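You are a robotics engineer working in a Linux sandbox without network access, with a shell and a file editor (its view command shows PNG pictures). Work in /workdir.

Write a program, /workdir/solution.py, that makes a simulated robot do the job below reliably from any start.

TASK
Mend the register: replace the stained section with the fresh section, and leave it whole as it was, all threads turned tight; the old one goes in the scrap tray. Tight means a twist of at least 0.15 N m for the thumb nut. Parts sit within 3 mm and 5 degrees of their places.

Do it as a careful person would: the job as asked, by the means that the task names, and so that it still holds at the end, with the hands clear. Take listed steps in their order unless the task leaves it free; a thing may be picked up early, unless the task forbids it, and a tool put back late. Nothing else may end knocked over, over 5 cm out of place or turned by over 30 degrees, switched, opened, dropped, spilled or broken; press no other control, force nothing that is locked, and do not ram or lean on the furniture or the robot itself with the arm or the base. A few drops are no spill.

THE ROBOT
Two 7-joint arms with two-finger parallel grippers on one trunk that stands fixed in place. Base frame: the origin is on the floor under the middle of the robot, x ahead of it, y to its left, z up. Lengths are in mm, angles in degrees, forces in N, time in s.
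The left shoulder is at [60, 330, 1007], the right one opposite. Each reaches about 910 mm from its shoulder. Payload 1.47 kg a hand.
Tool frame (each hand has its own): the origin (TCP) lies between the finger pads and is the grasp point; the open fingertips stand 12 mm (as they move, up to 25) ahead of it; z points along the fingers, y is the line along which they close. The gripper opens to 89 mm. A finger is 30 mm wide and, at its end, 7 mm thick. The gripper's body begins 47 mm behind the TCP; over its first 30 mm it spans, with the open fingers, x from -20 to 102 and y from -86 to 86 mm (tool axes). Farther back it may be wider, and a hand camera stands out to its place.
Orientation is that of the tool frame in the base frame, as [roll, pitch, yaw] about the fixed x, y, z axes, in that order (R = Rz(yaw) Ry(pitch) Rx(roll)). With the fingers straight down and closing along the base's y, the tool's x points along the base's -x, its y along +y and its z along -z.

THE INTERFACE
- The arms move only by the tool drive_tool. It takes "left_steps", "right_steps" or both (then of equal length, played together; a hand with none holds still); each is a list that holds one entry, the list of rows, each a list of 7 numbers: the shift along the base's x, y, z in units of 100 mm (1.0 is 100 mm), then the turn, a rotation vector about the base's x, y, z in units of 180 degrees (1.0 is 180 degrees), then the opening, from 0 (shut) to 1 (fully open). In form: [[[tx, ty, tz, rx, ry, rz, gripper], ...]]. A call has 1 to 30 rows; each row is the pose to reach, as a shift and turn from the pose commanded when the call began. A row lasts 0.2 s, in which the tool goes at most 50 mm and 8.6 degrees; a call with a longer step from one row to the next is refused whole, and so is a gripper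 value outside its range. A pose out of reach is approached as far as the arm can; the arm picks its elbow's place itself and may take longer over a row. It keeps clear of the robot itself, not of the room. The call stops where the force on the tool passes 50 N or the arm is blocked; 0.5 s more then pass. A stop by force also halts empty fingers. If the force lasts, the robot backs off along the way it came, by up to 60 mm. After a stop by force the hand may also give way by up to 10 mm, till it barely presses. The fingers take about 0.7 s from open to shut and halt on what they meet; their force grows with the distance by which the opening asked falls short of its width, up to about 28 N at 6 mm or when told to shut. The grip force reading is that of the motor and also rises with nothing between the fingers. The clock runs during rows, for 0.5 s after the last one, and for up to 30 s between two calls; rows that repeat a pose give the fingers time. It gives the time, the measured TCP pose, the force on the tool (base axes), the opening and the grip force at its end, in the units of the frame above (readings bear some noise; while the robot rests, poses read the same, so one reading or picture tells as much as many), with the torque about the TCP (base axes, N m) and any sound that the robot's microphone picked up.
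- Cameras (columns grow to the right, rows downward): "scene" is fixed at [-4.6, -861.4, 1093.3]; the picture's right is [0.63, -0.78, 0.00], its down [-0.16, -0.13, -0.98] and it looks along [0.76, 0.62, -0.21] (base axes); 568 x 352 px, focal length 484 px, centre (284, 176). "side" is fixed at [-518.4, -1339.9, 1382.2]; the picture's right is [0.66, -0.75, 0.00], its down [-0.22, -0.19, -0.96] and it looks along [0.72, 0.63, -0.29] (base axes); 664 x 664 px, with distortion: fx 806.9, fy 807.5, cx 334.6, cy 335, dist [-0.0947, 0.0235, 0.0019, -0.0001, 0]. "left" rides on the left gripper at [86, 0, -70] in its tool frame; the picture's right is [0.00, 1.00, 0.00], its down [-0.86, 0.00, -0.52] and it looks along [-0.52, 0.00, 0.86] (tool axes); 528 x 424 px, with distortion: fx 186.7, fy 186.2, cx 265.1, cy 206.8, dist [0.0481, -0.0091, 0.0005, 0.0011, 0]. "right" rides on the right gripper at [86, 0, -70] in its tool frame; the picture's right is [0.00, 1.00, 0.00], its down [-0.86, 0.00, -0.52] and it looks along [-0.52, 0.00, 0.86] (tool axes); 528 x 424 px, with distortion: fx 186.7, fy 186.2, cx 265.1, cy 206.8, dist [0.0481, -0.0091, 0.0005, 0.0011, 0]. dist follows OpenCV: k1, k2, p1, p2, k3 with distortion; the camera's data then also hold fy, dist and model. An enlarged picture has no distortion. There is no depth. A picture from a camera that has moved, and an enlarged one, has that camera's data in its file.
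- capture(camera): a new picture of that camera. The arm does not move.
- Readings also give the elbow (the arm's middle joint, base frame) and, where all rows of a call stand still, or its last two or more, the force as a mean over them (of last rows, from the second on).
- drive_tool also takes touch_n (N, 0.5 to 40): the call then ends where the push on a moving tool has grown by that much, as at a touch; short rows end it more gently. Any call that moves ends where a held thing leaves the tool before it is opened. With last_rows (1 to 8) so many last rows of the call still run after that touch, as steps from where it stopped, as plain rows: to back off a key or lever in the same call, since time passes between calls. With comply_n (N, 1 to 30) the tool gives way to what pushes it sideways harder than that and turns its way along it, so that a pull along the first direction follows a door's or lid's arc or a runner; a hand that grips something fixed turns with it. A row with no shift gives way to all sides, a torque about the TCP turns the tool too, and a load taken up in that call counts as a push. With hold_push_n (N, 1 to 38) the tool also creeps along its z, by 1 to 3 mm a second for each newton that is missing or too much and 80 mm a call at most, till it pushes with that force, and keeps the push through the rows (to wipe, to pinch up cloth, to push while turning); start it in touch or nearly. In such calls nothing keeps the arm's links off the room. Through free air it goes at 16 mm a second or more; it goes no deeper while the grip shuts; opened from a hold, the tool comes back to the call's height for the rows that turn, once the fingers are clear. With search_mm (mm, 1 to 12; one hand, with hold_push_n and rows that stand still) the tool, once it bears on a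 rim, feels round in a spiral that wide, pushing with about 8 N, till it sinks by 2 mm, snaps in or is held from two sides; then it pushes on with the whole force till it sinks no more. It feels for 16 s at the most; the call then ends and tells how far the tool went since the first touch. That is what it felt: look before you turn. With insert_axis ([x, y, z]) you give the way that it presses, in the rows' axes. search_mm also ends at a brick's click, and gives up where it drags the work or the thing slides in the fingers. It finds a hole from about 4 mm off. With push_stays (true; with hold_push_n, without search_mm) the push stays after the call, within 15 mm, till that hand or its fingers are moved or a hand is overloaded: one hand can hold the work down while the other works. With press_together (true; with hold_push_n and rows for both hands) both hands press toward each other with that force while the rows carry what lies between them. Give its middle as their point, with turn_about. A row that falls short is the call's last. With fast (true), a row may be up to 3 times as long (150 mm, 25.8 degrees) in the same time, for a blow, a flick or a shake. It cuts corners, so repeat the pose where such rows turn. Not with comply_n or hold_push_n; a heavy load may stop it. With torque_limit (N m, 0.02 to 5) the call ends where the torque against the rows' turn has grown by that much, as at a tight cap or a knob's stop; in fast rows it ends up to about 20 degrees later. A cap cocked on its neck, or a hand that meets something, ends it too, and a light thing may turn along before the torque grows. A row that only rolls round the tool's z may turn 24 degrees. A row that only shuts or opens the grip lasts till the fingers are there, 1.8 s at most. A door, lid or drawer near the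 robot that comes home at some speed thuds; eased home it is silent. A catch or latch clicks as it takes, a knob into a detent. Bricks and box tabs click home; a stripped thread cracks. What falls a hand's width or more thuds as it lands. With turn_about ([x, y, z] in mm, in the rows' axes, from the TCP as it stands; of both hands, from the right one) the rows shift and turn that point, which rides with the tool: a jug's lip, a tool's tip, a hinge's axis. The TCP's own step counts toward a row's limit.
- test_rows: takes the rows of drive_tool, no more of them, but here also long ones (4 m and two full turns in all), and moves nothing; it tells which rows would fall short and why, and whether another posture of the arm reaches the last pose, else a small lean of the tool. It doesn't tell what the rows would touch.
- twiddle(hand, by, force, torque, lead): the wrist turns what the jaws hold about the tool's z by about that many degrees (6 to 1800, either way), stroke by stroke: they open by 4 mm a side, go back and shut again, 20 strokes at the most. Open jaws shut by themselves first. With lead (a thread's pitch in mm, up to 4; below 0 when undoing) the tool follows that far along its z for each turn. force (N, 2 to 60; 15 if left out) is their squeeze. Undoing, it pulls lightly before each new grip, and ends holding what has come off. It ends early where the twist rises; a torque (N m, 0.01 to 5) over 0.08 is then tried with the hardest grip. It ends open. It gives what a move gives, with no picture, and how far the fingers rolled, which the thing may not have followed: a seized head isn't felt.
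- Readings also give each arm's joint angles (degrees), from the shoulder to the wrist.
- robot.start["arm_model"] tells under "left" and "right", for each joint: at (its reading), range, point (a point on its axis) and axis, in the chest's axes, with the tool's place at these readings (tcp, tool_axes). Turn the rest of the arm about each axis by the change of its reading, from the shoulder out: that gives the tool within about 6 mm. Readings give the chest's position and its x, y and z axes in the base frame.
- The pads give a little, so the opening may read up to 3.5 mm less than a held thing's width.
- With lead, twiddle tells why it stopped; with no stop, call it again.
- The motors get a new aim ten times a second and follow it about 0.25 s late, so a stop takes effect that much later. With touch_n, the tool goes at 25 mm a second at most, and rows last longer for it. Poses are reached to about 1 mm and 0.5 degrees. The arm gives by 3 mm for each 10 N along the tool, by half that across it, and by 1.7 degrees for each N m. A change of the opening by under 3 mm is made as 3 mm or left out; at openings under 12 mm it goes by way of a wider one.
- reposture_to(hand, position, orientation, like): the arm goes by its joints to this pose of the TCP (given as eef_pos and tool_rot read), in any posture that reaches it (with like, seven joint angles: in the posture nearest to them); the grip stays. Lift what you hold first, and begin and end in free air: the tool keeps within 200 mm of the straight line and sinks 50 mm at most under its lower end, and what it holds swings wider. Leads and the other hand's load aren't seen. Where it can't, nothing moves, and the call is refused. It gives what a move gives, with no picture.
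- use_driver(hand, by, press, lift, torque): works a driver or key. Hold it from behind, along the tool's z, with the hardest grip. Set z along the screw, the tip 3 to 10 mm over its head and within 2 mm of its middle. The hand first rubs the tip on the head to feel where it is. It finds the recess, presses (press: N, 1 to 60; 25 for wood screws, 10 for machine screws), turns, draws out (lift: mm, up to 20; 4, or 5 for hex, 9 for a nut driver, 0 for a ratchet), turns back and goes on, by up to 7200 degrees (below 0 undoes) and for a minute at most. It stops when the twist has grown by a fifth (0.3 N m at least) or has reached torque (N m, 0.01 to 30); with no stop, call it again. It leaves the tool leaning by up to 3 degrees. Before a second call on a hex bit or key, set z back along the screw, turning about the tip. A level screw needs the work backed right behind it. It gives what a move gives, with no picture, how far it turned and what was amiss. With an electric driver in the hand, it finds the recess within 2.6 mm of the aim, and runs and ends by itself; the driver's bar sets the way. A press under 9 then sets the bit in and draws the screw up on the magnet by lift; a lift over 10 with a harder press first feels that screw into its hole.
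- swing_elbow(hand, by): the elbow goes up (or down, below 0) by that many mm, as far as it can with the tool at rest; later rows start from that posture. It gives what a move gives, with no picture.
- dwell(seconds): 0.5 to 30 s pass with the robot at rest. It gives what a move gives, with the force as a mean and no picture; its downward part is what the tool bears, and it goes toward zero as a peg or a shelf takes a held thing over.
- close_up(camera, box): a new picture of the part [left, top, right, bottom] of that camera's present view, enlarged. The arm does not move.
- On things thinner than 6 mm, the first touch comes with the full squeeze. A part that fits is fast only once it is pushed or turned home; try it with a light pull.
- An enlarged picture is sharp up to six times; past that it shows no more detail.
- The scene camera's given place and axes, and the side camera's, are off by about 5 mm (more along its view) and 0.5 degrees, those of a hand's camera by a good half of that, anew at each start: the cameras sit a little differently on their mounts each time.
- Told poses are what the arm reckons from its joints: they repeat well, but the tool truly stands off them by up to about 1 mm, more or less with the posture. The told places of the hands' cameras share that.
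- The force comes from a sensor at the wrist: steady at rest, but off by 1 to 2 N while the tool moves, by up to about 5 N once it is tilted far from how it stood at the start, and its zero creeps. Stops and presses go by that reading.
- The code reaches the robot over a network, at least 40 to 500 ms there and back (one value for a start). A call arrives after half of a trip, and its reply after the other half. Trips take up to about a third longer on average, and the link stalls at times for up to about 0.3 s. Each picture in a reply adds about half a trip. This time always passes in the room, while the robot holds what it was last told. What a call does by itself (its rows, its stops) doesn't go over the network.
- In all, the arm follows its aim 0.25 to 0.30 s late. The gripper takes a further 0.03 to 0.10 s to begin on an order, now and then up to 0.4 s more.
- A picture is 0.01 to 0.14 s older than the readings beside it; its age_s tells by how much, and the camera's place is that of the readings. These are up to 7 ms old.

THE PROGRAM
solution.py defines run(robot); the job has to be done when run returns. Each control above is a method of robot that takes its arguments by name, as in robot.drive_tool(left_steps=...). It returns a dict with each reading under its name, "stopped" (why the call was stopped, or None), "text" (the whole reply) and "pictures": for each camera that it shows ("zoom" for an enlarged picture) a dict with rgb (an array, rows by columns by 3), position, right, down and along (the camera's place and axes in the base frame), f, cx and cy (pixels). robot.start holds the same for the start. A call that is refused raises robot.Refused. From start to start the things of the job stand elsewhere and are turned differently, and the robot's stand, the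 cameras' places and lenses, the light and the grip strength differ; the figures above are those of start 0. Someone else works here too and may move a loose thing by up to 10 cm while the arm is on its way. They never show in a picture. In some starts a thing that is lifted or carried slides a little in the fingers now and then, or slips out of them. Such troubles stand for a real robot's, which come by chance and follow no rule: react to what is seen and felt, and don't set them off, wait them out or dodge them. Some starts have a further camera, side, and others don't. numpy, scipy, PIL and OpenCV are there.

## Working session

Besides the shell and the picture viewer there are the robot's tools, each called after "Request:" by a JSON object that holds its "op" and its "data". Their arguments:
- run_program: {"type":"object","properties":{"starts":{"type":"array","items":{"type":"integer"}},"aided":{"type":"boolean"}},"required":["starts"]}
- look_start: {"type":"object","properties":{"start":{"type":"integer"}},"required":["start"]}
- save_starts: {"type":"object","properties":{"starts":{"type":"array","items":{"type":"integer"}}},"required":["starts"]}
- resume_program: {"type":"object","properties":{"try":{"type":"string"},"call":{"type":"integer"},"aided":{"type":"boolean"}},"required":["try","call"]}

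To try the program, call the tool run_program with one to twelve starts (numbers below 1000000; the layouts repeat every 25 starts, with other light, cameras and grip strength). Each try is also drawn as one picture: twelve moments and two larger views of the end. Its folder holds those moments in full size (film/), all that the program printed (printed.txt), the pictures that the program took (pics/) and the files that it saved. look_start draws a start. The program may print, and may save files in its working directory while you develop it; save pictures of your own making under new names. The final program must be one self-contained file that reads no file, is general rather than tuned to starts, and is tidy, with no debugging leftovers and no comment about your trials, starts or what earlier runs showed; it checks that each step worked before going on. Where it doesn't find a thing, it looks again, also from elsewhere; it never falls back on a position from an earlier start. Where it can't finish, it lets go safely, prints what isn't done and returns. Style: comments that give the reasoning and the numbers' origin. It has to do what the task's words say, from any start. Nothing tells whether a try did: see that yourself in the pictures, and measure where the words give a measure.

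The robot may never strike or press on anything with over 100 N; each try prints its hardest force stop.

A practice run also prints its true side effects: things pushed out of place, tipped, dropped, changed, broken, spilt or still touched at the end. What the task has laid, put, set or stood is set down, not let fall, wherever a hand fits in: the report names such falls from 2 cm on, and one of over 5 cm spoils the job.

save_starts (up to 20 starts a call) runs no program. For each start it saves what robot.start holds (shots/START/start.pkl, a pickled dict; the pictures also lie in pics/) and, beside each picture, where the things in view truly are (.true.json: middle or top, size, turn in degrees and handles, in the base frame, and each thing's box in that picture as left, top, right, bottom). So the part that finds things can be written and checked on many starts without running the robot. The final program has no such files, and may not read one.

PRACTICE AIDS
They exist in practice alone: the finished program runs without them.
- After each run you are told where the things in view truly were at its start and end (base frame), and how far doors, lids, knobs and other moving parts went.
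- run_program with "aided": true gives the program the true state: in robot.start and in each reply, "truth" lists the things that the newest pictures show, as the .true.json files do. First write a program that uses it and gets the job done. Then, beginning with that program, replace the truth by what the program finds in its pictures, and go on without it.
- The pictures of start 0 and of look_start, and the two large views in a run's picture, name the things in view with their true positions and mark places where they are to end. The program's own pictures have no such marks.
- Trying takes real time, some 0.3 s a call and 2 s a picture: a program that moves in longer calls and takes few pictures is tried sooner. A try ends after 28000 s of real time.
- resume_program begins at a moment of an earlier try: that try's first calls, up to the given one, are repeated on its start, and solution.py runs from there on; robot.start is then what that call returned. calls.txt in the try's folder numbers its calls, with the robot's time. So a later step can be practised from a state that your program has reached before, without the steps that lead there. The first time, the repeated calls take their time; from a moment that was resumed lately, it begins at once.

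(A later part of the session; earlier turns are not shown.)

```bash
cd /workdir && wc -l src/*.py && cat src/a_geometry.py src/b_things.py
```

```text
   96 src/a_geometry.py
   98 src/b_things.py
  221 src/c_vision.py
  211 src/d_arm.py
  611 src/e_job.py
   74 src/z_dev.py
 1311 total
"""Mend the register: exchange its stained section for the fresh one.

The register is a stack of plates on two posts, shut by a cover and two thumb nuts. It is
set where both hands reach it, opened, mended, shut again and put back where it stood.
Everything is found by fitting its known outline to the pictures of the hand cameras;
the height of the work board is found by touch. Units: mm, degrees, N and N m.
"""
from itertools import groupby, product

import cv2
import numpy as np
from scipy import ndimage
from scipy.spatial.transform import Rotation as Rot

UP = np.array([0.0, 0.0, 1.0])


class Mishap(Exception):
    """A step went wrong; another try may do."""


class Stuck(Exception):
    """The job cannot go on."""


# --------------------------------------------------------------------------- geometry

def heading(angle):
    a = np.radians(angle)
    return np.array([np.cos(a), np.sin(a), 0.0])


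def wrap(angle, period=360.0):
    return (angle + period / 2) % period - period / 2


def at(xy, z):
    return np.array([xy[0], xy[1], z], float)


def box_corners(xs, ys, zs):
    return np.array(list(product(xs, ys, zs)), float)


def rectangle(length, width, x=0.0, y=0.0):
    return np.array([[1, 1], [-1, 1], [-1, -1], [1, -1]]) * [length / 2, width / 2] + [x, y]


def circle(radius, x=0.0, y=0.0, n=12):
    a = (np.arange(n) + 0.5) * 2 * np.pi / n
    return np.c_[np.cos(a), np.sin(a)] * radius / np.cos(np.pi / n) + [x, y]


class Pose:
    """A place and a turn. Calling it takes points from its own axes to its parent's."""

    def __init__(self, p, yaw=0.0, R=None):
        self.p = np.array(p, float)
        self.R = Rot.from_euler("z", yaw, degrees=True) if R is None else R

    def __call__(self, points):
        return self.p + np.asarray(points, float) @ self.R.as_matrix().T

    def __mul__(self, other):
        return Pose(self(other.p), R=self.R * other.R)

    @property
    def yaw(self):
        x = self.R.apply([1, 0, 0])
        return np.degrees(np.arctan2(x[1], x[0]))

    @property
    def tilt(self):
        return np.degrees(np.arccos(np.clip(self.R.apply(UP)[2], -1, 1)))

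    def inv(self):
        return Pose(-self.R.inv().apply(self.p), R=self.R.inv())

    def nudged(self, d):
        """Shifted by d[:3] and turned by the rotation vector d[3:], in its own axes."""
        return self * Pose(d[:3], R=Rot.from_rotvec(d[3:], degrees=True))

    def turned(self, angle):
        return self * Pose(np.zeros(3), angle)

    def shifted(self, by):
        return Pose(self.p + by, R=self.R)

    def level(self, z):
        return Pose(at(self.p, z), self.yaw)

    def close_to(self, other, distance, angle):
        turn = np.degrees((self.R.inv() * other.R).magnitude())
        return np.linalg.norm(self.p - other.p) <= distance and turn <= angle


# --------------------------------------------------------------------------- the things

# A thing's pose is the middle of its underside; x runs along it and y toward its holes.
# All sizes are those of the parts themselves. The stack is an 8 mm back board, four
# sections of 8.9 mm, of which the stained one is the uppermost, and an 8 mm cover.
SECTION_SEAT, COVER_SEAT, NUT_SEAT, POST_TOP = 34.7, 43.6, 51.6, 62.0
POSTS = np.array([[-55.0, 16.0, 0.0], [55.0, 16.0, 0.0]])
THREAD_PITCH = 1.0
THREAD_LENGTH = 6.5         # a nut comes free this far over its seat; the post's end is plain
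TRAY_FLOOR = 4.0

# Weights on the relative change of red, green and blue that make it rise across an edge
# toward the inside of a thing of that colour. Where they sum to about nothing, the edge
# of a shadow gives no answer. ANY takes every change.
DARK, BRIGHT, WHITE, PALE = (-1, 0.4, 0), (0.5, 0.5, 0), (-1.2, 0, 2), (-1, 0, 1.5)
YELLOW, RED, BRASS, ANY = (-4, 4.3, 0), (1, -2, 0.5), (0.7, 0, -1.4), (0, 0, 0)


class Outline:
    """A closed contour at height z, in short pieces. With wall, a side of that colour runs down to z = 0."""

    def __init__(self, corners, z, cue, wall=None, piece=14.0, weight=1.0):
        self.corners, self.z, self.cue, self.wall, self.weight = corners, z, np.array(cue, float), wall, weight
        mids, halves = [], []
        for a, b in zip(corners, np.roll(corners, -1, 0)):
            n = max(1, round(np.linalg.norm(b - a) / piece))
            mids += [at(a + (b - a) * (k + 0.5) / n, z) for k in range(n)]
            halves += [at((b - a) * 0.4 / n, 0.0)] * n
        self.mids, self.halves = np.array(mids), np.array(halves)

    def pieces(self, eye):
        """Middle, half length, cue and weight of each edge piece that shows from this eye."""
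        facing = np.sum(np.cross(self.halves, UP) * (eye - self.mids), 1) > 0
        for mid, half, faces_eye in zip(self.mids, self.halves, facing):
            if self.wall and faces_eye:
                # The wall's foot is the border; its top is a crease of uncertain contrast.
                yield at(mid, 0.0), half, self.wall, self.weight
                yield mid, half, ANY, 0.4 * self.weight
            else:
                yield mid, half, self.cue, self.weight


class Post:
    """The silhouette of a post from height z up: 6 mm thick, with a 0.8 mm chamfer at its tip."""

    def __init__(self, foot, z):
        self.foot, self.z = foot, z

    def pieces(self, eye):
        away = np.degrees(np.arctan2(*(self.foot - eye)[1::-1]))
        for side, z in product((-1, 1), np.arange(POST_TOP - 2.5, self.z + 3, -3.0)):
            yield at(self.foot, z) + 3 * heading(away + 90 * side), -1.3 * side * UP, BRASS, 0.6
        for angle in away + np.arange(-60, 61, 30):
            yield at(self.foot, POST_TOP - 0.8) + 3 * heading(angle), 0.5 * heading(angle + 90), BRASS, 0.6


def face(kind, z, wall):
    """What shows of a plate whose top is at z. The first outline is the one to search for."""
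    if kind == "cover":
        label = Outline(rectangle(80.7, 26.5, 0, -7.8), z + 0.2, BRIGHT, piece=9)
        return [Outline(rectangle(170, 56), z, DARK, wall), label]
    rim = rectangle(168, 55, 0, 0.5)
    if kind == "stained":
        # Its rim is tan like the board, so the white sheet on it counts for more.
        return [Outline(rectangle(164, 34, 0, -8.5), z, WHITE), Outline(rim, z, ANY, wall, weight=0.5)]
    return [Outline(rim, z, WHITE if kind == "fresh" else YELLOW, wall)]


def holes(z, cue=ANY):
    return [Outline(circle(3.8, x, y, 10), z, cue, weight=0.7) for x, y, _ in POSTS]


def posts(z):
    return [Post(foot, z) for foot in POSTS]


class Thing:
    def __init__(self, name, size, shape, grip_height=2.0, seat=None):
        self.name, self.size, self.shape = name, np.array(size, float), shape
        self.grip_height = grip_height      # of the fingertips over its underside
        self.seat = seat                    # its pose in the register, while it is part of that
        self.pose = None
        self.lost = False                   # it fell, so that its height and tilt are unknown too

    def corners(self, pose=None, margin=0.0):
        x, y = self.size[:2] / 2 + margin
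        return (pose or self.pose)(box_corners((-x, x), (-y, y), (0, self.size[2])))

    def extent(self, angle):
        """Half its size along a level line at this angle to its length."""
        return np.abs(heading(angle)) @ self.size / 2

    def apart(self, places, yaw, other, pose):
        """The gap to another thing at a pose if this one lay at these places, along the best dividing axis."""
        return np.max([np.abs((places - pose.p) @ heading(axis)) - self.extent(axis - yaw) - other.extent(axis - pose.yaw)
                       for axis in (yaw, yaw + 90, pose.yaw, pose.yaw + 90)], 0)
```

```bash
cd /workdir && cat src/c_vision.py
```

```text
# --------------------------------------------------------------------------- seeing

# How far each freedom (x, y, z and the turns about them) of a fitted pose may give.
FLAT = np.array([30, 30, 0.01, 0.01, 0.01, 20])     # lying level at a known height
LEVEL = np.array([30, 30, 10, 0.01, 0.01, 20])      # lying level
FALLEN = np.array([30, 30, 10, 10, 10, 20])         # lying anyhow
HELD = np.array([10, 0.5, 1, 0.3, 3, 0.3])          # between two flat pads
MOUNT = np.array([3, 3, 3, 0.3, 0.3, 0.3])          # the stated error of a hand camera's seat
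FOUND = 0.62                # share of its edges that a thing must show; clutter reaches about half


def tip_length(gap):
    """How far the fingertips stand ahead of the TCP: the fingers swing forward as they shut."""
    return float(np.interp(gap, [0, 24, 32, 55, 65, 89], [25.0, 25.7, 25.3, 22.5, 20.6, 12.5]))


class View:
    """A hand camera's picture, with the parts that the hand hides masked."""

    def __init__(self, picture, mount, hand, gap):
        axes = np.column_stack([picture["right"], picture["down"], picture["along"]])
        self.told = Pose(picture["position"], R=Rot.from_matrix(axes))
        self.camera = self.told.nudged(mount)
        self.focal = np.array([picture["f"], picture.get("fy", picture["f"])])
        self.centre = np.array([picture["cx"], picture["cy"]]) - 0.5
        self.dist = picture.get("dist", np.zeros(5))
        self.image = cv2.GaussianBlur(np.asarray(picture["rgb"], np.float32), (0, 0), 0.7)
        self.free = np.ones(self.image.shape[:2], np.float32)
        tip = tip_length(gap)
        for side in (-1, 1):    # each finger's pad and its linkage, then the palm
            self.hide(hand(box_corners((-17, 17), side * (gap / 2 + np.array([-1, 11])), (tip - 45, tip + 2))))
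            self.hide(hand(box_corners((-20, 20), side * (gap / 2 + np.array([-1, 40])), (-55, tip - 40))))
        self.hide(hand(box_corners((-20, 22), (-86, 86), (-65, -45))))

    def hide(self, corners):
        pixels = np.clip(self.project(corners), -3000, 3000)
        cv2.fillConvexPoly(self.free, cv2.convexHull(pixels.astype(np.int32)), 0.0)

    def project(self, points, camera=None):
        q = (camera or self.camera).inv()(points)
        x, y = np.moveaxis(q[..., :2] / np.maximum(q[..., 2:], 1.0), -1, 0)
        k1, k2, p1, p2, k3 = self.dist
        r2 = np.minimum(x * x + y * y, 4.0)     # the lens model folds back outside the picture
        k = 1 + r2 * (k1 + r2 * (k2 + r2 * k3))
        bent = np.stack([x * k + 2 * p1 * x * y + p2 * (r2 + 2 * x * x),
                         y * k + p1 * (r2 + 2 * y * y) + 2 * p2 * x * y], -1)
        return self.centre + self.focal * bent

    def sample(self, pixels):
        """Colours at these pixels, and whether each is in free view."""
        grid = np.clip(pixels, -3000, 3000).reshape(len(pixels), -1, 2).astype(np.float32)
        colour = cv2.remap(self.image, grid, None, cv2.INTER_LINEAR, borderMode=cv2.BORDER_REPLICATE)
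        free = cv2.remap(self.free, grid, None, cv2.INTER_LINEAR) > 0.99
        return colour.reshape(*pixels.shape[:-1], 3), free.reshape(pixels.shape[:-1])


class Edges:
    """Edge strength across each piece of a shape, as one view shows it within reach of a pose."""

    def __init__(self, view, shape, pose, reach):
        eye = pose.inv()(view.camera.p)
        mids, halves, cues, weights = map(np.array, zip(*(piece for part in shape for piece in part.pieces(eye))))
        a, b = view.project(pose(mids - halves)), view.project(pose(mids + halves))
        along = (b - a) / np.maximum(np.linalg.norm(b - a, axis=1, keepdims=True), 1e-6)
        normal = np.c_[along[:, 1], -along[:, 0]]
        scale = view.focal[0] / np.maximum(view.camera.inv()(pose(mids))[:, 2], 30.0)   # pixels per mm
        per_mm = 2 * np.median(scale)           # the profiles are sampled at half pixels
        middle = int(min((reach + 2) * per_mm, 150)) + 8
        self.offsets = np.arange(-middle, middle + 1) * 0.5
        line = a[:, None] + (b - a)[:, None] * np.linspace(0, 1, 7)[:, None]
        colour, free = view.sample(line[:, :, None] + normal[:, None, None] * self.offsets[:, None])
        colour, free = colour.mean(1), free.all(1)
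        # Changes are taken relative to the brightness nearby, so that shade does not weaken them.
        bright = ndimage.uniform_filter1d(ndimage.maximum_filter1d(colour, 17, axis=1), 5, axis=1) + 12

        def step(blur):
            change = ndimage.gaussian_filter1d(colour, blur, axis=1, order=1) * 5 * blur / bright
            return np.where(cues.any(1)[:, None], np.einsum("nkc,nc->nk", change, cues), np.linalg.norm(change, axis=2))

        # A border shows both sharply and through a blur of 1 mm, which a printed line does not.
        strength = np.maximum(np.minimum(step(1.2), step(max(per_mm, 2.5))), 0) * free
        keep = free[:, middle - 3:middle + 4].all(1)
        self.view, self.total, self.weights, self.strength = view, weights.sum(), weights[keep], strength[keep]
        self.mids, self.normal, self.scale = mids[keep], normal[keep], scale[keep]
        self.base = view.project(pose(self.mids))

    def shift(self, pose, camera=None):
        """How far each piece moves across itself, in pixels, for another pose or camera."""
        return np.sum((self.view.project(pose(self.mids), camera) - self.base) * self.normal, 1)

    def slopes(self, pose, mount=None):
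        """The shift of each piece for a unit change in each freedom of the pose, and of the mount."""
        small = np.eye(6) * 0.01
        shifts = [self.shift(pose.nudged(d)) for d in small]
        if mount is not None:
            shifts += [self.shift(pose, self.view.told.nudged(mount + d)) for d in small]
        return np.array(shifts) / 0.01

    def support(self, shifts):
        """Total edge strength under many trial shifts (trials by pieces)."""
        soft = ndimage.gaussian_filter1d(self.strength / (self.strength + 0.2), 1 + np.median(self.scale), axis=1)
        index = np.clip(np.round(2 * (shifts - self.offsets[0])).astype(int), 0, len(self.offsets) - 1)
        return soft[np.arange(len(soft)), index] @ self.weights

    def peaks(self, spread):
        """Offset and strength of the best edge within about spread mm of each piece."""
        s = self.strength
        top = (s[:, 1:-1] >= s[:, :-2]) & (s[:, 1:-1] > s[:, 2:])
        near = np.exp(-0.5 * (self.offsets[1:-1] / (spread * self.scale[:, None] + 0.7)) ** 2)
        k, rows = np.argmax(top * near * s[:, 1:-1], 1) + 1, np.arange(len(s))
        before, peak, after = s[rows, k - 1], s[rows, k], s[rows, k + 1]
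        fine = np.clip(0.5 * (after - before) / np.maximum(2 * peak - before - after, 1e-6), -0.5, 0.5)
        return self.offsets[k] + 0.5 * fine, peak * top[rows, k - 1]


def edges_in(views, shape, pose, reach):
    return [e for e in (Edges(view, shape, pose, reach) for view in views) if len(e.mids)]


def rough_fit(views, shape, pose, reach, give):
    """The best pose on a grid over the three freedoms that give the most."""
    freest = np.argsort(-give, kind="stable")[:3]
    ranges = np.r_[[reach] * 3, [min(6.0, reach)] * 3]
    trials = np.zeros((15 ** 3, 6))
    trials[:, freest] = np.array(list(product(np.linspace(-1, 1, 15), repeat=3))) * ranges[freest]
    support = -1e-3 * np.linalg.norm(trials, axis=1)
    for e in edges_in(views, shape, pose, 2 * reach):
        support += e.support(trials @ e.slopes(pose))
    return pose.nudged(trials[np.argmax(support)])


def fit(views, shape, pose, reach=0.0, give=FLAT, mount=None):
    """Fit a shape's edges to the views, from up to reach mm off, by robust least squares.

    Gives the pose and the share of the shape's edges found there. With mount, the camera's
    seat on the hand is fitted too, in place."""
    if reach:
        pose = rough_fit(views, shape, pose, reach, give)
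    offset = np.zeros(6)
    stiffness = 1 / (give if mount is None else np.r_[give, MOUNT])
    for spread in (2.0, 1.5, 1.0, 0.6, 0.4):
        if mount is not None:
            for view in views:
                view.camera = view.told.nudged(mount)
        edges = edges_in(views, shape, pose, 2.5 * spread)
        if not edges:
            return pose, 0.0
        rows, misses = [np.diag(stiffness)], [-stiffness * (offset if mount is None else np.r_[offset, mount])]
        found = 0.0
        for e in edges:
            miss, strength = e.peaks(spread)
            # An edge is good to about half a pixel; faint and outlying ones count for less.
            w = 2 * np.sqrt(e.weights * strength / (strength + 0.1)) / (1 + (miss / (spread * e.scale + 0.5)) ** 2)
            rows.append(e.slopes(pose, mount).T * w[:, None])
            misses.append(miss * w)
            found += e.weights @ ((strength > 0.08) & (np.abs(miss) < 0.6 * e.scale + 0.7))
        d = np.linalg.lstsq(np.vstack(rows), np.concatenate(misses), rcond=None)[0]
        pose, offset = pose.nudged(d[:6]), offset + d[:6]
        if mount is not None:
            mount += d[6:]
    # A glimpse of less than about half of the shape must not pass for the whole.
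    return pose, found / max(sum(e.weights.sum() for e in edges), 0.55 * edges[0].total)


def ring_scores(gx, gy, free, radius):
    """How well a nut's rim and bore fit round each cell. Brass is now darker, now brighter than
    its ground, so gradients are squared as complex numbers, which makes both signs agree."""
    field = np.sum((gx + 1j * gy) ** 2, 2)
    field *= free / (np.abs(field) + 0.03 ** 2)
    z = np.arange(-15, 16) + 1j * np.arange(-15, 16)[:, None]
    ring = (np.abs(np.abs(z) - radius) < 1.0) + 1.5 * (np.abs(np.abs(z) - 3.3) < 1.0)
    kernel = ring * np.exp(2j * np.angle(z)) / ring.sum()
    yield 0.0, sum(cv2.filter2D(part(field).astype(np.float32), -1, part(kernel)) for part in (np.real, np.imag))


def rectangle_scores(gx, gy, free, size):
    """How well a rectangle fits round each cell, turn by turn: the inward flux of the unit
    gradient through its sides, which is a box sum of that gradient's divergence."""
    norm = free / (np.hypot(gx, gy) + 0.04)
    sink = -(np.gradient(gx * norm, axis=1) + np.gradient(gy * norm, axis=0)).astype(np.float32)
    box = tuple(int(s / 2) * 2 + 1 for s in size)
    for yaw in np.arange(0, 180, 270 / size[0]):    # a step moves the ends by about two cells
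        turn = cv2.getRotationMatrix2D((len(sink) // 2,) * 2, yaw, 1.0)
        flux = cv2.boxFilter(cv2.warpAffine(sink, turn, sink.shape), -1, box, normalize=False) / (2 * sum(box))
        yield yaw, cv2.warpAffine(flux, turn, sink.shape, flags=cv2.INTER_LINEAR | cv2.WARP_INVERSE_MAP)


def candidates(view, outline, centre, radius):
    """Scores and poses of the likeliest places within radius of centre for a thing lying at its height."""
    size = np.ptp(outline.corners, axis=0)
    is_round = np.isclose(*size)
    cell = np.clip(size[1] / 23, 1.0, 4.0)
    n = int((radius + size[0] / 2 + 10) / cell)
    x, y = np.meshgrid(*[np.arange(-n, n + 1) * cell] * 2)
    colour, free = view.sample(view.project(np.stack([x, y, 0 * x + outline.z], -1) + centre))
    gy, gx = np.gradient(cv2.GaussianBlur(np.log(colour + 12), (0, 0), 1.0 if is_round else 1.6), axis=(0, 1))
    best, best_yaw = np.zeros(x.shape), np.zeros(x.shape)
    for yaw, score in (ring_scores(gx, gy, free, size[0] / 2) if is_round
                       else rectangle_scores(gx @ outline.cue, gy @ outline.cue, free, size / cell)):
        best_yaw[score > best] = yaw
        best = np.maximum(best, score)
    best[np.hypot(x, y) > radius] = 0
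    for _ in range(3):
        k = np.unravel_index(np.argmax(best), best.shape)
        if best[k] > 0.2:
            for flip in (0,) if is_round else (0, 180):
                middle = Pose(centre + np.array([x[k], y[k], 0]), best_yaw[k] + flip)
                yield best[k], middle * Pose(at(-outline.corners.mean(0), 0))
        best[np.hypot(x - x[k], y - y[k]) < size[1] / 2] = 0


def spot(views, shape, centres, radius, give=FLAT, allowed=lambda pose: True):
    """Search the views for a shape round any of the centres; gives the best pose and its share of edges."""
    guesses = [guess for view, centre in product(views, centres) for guess in candidates(view, shape[0], centre, radius)]
    guesses = [pose for _, pose in sorted(guesses, key=lambda guess: -guess[0]) if allowed(pose)]
    fits = [fit(views, shape, pose, 8, give) for pose in guesses[:14]]
    if not fits:
        return None, 0.0
    return fit(views, shape, max(fits, key=lambda result: result[1])[0], 0, give)
```

```bash
cd /workdir && cat src/d_arm.py
```

```text
# --------------------------------------------------------------------------- moving

FINGERS_DOWN = Rot.from_euler("xyz", [180, 0, 180], degrees=True)
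FULL_GAP = 89.0
STRETCH_LIMIT = 636.0       # from shoulder to wrist; the straight arm measures 649
GIVE = np.array([0.15, 0.15, 0.3])      # mm that the upright hand yields to each newton
TOUCH = 3.0                 # just over the error of the force reading in motion
CLEAR = 110.0               # of the TCP over the board: the fingertips pass 20 mm over the posts


def hand_pose(stance):
    """A stance is x, y, z, the yaw of the upright hand and then its lean about x and y.

    The yaw counts on past a full turn, as the wrist does; changing it alone rolls the wrist."""
    lean = Rot.from_rotvec(at(stance[4:], 0), degrees=True)
    return Pose(stance[:3], R=lean * Rot.from_euler("z", stance[3], degrees=True) * FINGERS_DOWN)


def upright(p, yaw):
    return hand_pose(np.r_[p, yaw, 0, 0])


def tips_at(point, yaw, lean, gap):
    """The hand with its fingertips over a point and their lowest corner at that height.

    It leans about the closing line with the camera uppermost, so both tips stay level."""
    corner = 15 * np.sin(np.radians(abs(lean)))     # half a finger's width
    return upright(point + corner * UP, yaw).nudged([0, 0, 0, 0, lean, 0]) * Pose(-tip_length(gap) * UP)


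class Arm:
    """One arm with its hand and camera."""

    def __init__(self, robot, name):
        self.robot, self.name = robot, name
        self.side = 1 if name == "left" else -1
        self.shoulder = np.array(robot.start["chest position"]) + [60.0, 330.0 * self.side, 0.0]
        self.read(robot.start)
        self.free_force = self.force
        self.aim, self.aim_gap = self.stance(self.hand, unwind=True), self.gap
        self.mount = np.zeros(6)            # how the camera truly sits, against what is told
        self.lens = View(robot.start["pictures"][name], self.mount, self.hand, self.gap)
        self.camera_seat = self.hand.inv() * self.lens.told
        self.floor = -np.inf                # the board's height as this arm feels it
        self.held = self.grip = None        # what it carries, and that thing's pose in the hand

    def read(self, reply):
        position, angles, force, torque, self.gap = (
            reply[f"{self.name}_{key}"] for key in ("eef_pos", "tool_rot", "ft_force", "ft_torque", "finger_gap"))
        self.hand = Pose(position, R=Rot.from_euler("xyz", angles, degrees=True))
        self.force, self.twist = np.array(force, float), torque[2]

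    # ---- reach

    def span(self, places):
        return np.linalg.norm((places - self.shoulder)[..., :2], axis=-1)

    def azimuth(self, p):
        return np.degrees(np.arctan2(*(p - self.shoulder)[1::-1]))

    def mid_yaw(self, p):
        """The yaw at which the wrist can roll half a turn either way."""
        return self.azimuth(p) + 202 * self.side

    def roll(self, pose):
        return self.stance(pose, unwind=True)[3] - self.mid_yaw(pose.p)

    def stretch(self, pose):
        """From shoulder to wrist, which by the arm's model is 247 mm behind the TCP and 76 mm off its axis."""
        x, y, z = pose.inv()(self.shoulder)
        return np.hypot(z + 247, np.hypot(x, y) - 76)

    def drawn_in(self, pose):
        """The nearest pose within reach, for places from which the hand only looks."""
        while self.stretch(pose) > STRETCH_LIMIT:
            pose = pose.shifted(-3 * heading(self.azimuth(pose.p)))
        return pose

    # ---- rows

    def stance(self, pose, unwind=False):
        """The stance of a pose, with the yaw nearest the present one or, unwound, within the wrist's range."""
        axis = np.cross(-UP, pose.R.apply(UP))
        sine = max(np.linalg.norm(axis), 1e-9)
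        lean = axis / sine * np.degrees(np.arcsin(min(sine, 1.0)))
        yaw = Pose(pose.p, R=Rot.from_rotvec(-lean, degrees=True) * pose.R * FINGERS_DOWN.inv()).yaw
        near = self.mid_yaw(pose.p) if unwind else self.aim[3]
        return np.r_[pose.p, near + wrap(yaw - near), lean[:2]]

    def adopt(self):
        """Rows count from the pose last commanded; after a stop, that is known only from the readings."""
        self.aim = self.stance(self.hand.shifted(-GIVE * (self.force - self.free_force)))

    def play(self, stances, gaps=None, **options):
        """Drive through the stances; tells whether the touch or torque limit in options ended that."""
        gaps = np.broadcast_to(self.aim_gap if gaps is None else gaps, len(stances))
        for first in range(0, len(stances), 30):
            origin, rows = hand_pose(self.aim), []
            for stance, gap in zip(stances[first:first + 30], gaps[first:]):
                turn = (hand_pose(stance).R * origin.R.inv()).as_rotvec(degrees=True)
                rows.append(np.r_[(stance[:3] - origin.p) / 100, turn / 180, min(gap / FULL_GAP, 1)].tolist())
            reply = self.robot.drive_tool(**{self.name + "_steps": [rows]}, **options)
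            self.read(reply)
            self.aim, self.aim_gap = stance, gap
            if reply["stopped"] or "hold_push_n" in options or not self.hand.close_to(hand_pose(stance), 10, 10):
                self.adopt()
            if self.held and self.gap < self.held.size[1] - 5:
                raise Mishap(f"the {self.lose().name} slipped out of the fingers")
            if reply["stopped"] and not options:
                raise Mishap(f"the {self.name} arm was stopped: {reply['stopped']}")
            if reply["stopped"]:
                return True
        return False

    def lose(self):
        thing, self.held = self.held, None
        thing.pose, thing.lost = (self.hand * self.grip).level(self.floor), True
        return thing

    def route(self, goal, step):
        """Stances from the present aim to the goal, within a row's limits of 8.6 degrees, or 24 for a bare roll.

        What the way leaves over of the roll is done at its nearer, more upright end."""
        start, change = self.aim, goal - self.aim
        lean = np.linalg.norm(change[4:])
        count = int(np.ceil(max(np.linalg.norm(change[:3]) / step, lean / 7, 1)))
        on_the_way = 0.9 * np.sqrt((7.5 * count) ** 2 - lean ** 2)
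        rest = np.eye(6)[3] * (change[3] - np.clip(change[3], -on_the_way, on_the_way))
        legs = [(change - rest, count), (rest, int(np.ceil(abs(rest[3]) / 23)))]
        if self.span(goal[:3]) + 10 * np.hypot(*goal[4:]) > self.span(start[:3]) + 10 * np.hypot(*start[4:]):
            legs.reverse()
        return start + np.cumsum([leg / rows for leg, rows in legs for _ in range(rows)], axis=0)

    # ---- moves

    def move(self, pose, step=30.0, **options):
        return self.play(self.route(self.stance(pose), step), **options)

    def shift(self, by, step=30.0, **options):
        return self.move(hand_pose(self.aim).shifted(by), step, **options)

    def fingers(self, gap):
        self.play([self.aim], gap)

    def rise(self):
        if self.aim[2] < self.floor + CLEAR - 10:
            self.shift((self.floor + CLEAR - self.aim[2]) * UP, step=20)

    def travel(self, pose, gap=FULL_GAP):
        """Take the empty hand over everything to a pose, or to above it."""
        self.rise()
        goal = self.stance(self.drawn_in(pose.shifted(max(self.floor + CLEAR - pose.p[2], 0) * UP)), unwind=True)
        self.play([*self.route(goal, 45), goal], gap)
        self.free_force = self.force
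        self.adopt()

    def retire(self):
        """Wait beside the trunk, out of the other arm's way."""
        place = np.array([400.0, 380.0 * self.side, 980.0])
        if np.linalg.norm(self.hand.p - place) > 20:
            roll = np.clip(self.aim[3] - self.mid_yaw(self.hand.p), -135, 135)
            self.travel(upright(place, self.mid_yaw(place) + roll))

    def settle(self, pose, within):
        """Go to a nearby pose in free air. The arm misses by up to 1 mm but reads true, so it is corrected."""
        for _ in range(4):
            self.move(pose, step=20)
            self.free_force = self.force
            self.adopt()
            if self.hand.close_to(pose, within, within):
                return
        if not self.hand.close_to(pose, 2.5, 2.5):
            raise Mishap(f"the {self.name} hand does not get to its place")

    def lower(self, z):
        """Sink to the height z, or until something is touched."""
        return self.shift((z - self.aim[2]) * UP, step=4, touch_n=TOUCH)

    def feel_height(self, point, doubt):
        """The height of a surface that is expected within doubt of the point, or None."""
        gap = 12        # the tips come down on either side of a post, but on a nut
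        pose = tips_at(point, self.mid_yaw(point) + np.clip(self.roll(self.hand), -135, 135), 0, gap)
        self.travel(pose, gap)
        self.settle(pose.shifted(doubt * UP), 1.0)
        height = self.hand.p[2] - tip_length(gap) if self.lower(pose.p[2] - doubt) else None
        self.rise()
        return height

    # ---- pictures

    def view(self, points=None, mask_load=True):
        """A new picture, enlarged (up to the sixfold that stays sharp) to just show the points."""
        if points is None:
            picture = self.robot.capture(camera=self.name)["pictures"][self.name]
        else:
            whole = np.array(self.lens.free.shape[::-1])
            pixels = np.clip(self.lens.project(points, (self.hand * self.camera_seat).nudged(self.mount)), 0, whole)
            size = whole * max(*(np.ptp(pixels, axis=0) / whole), 1 / 6)
            corner = np.clip((pixels.min(0) + pixels.max(0) - size) / 2, 0, whole - size)
            box = [int(v) for v in (*corner, *(corner + size))]
            picture = self.robot.close_up(camera=self.name, box=box)["pictures"]["zoom"]
        view = View(picture, self.mount, self.hand, self.gap)
        if self.held and mask_load:
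            view.hide(self.held.corners(self.hand * self.grip, margin=2))
        return view

    def details(self, points):
        """One close view of the 20 mm round each point."""
        return [self.view(p + box_corners(*[(-20, 20)] * 2, (-10, 10)), mask_load=False) for p in points]
```

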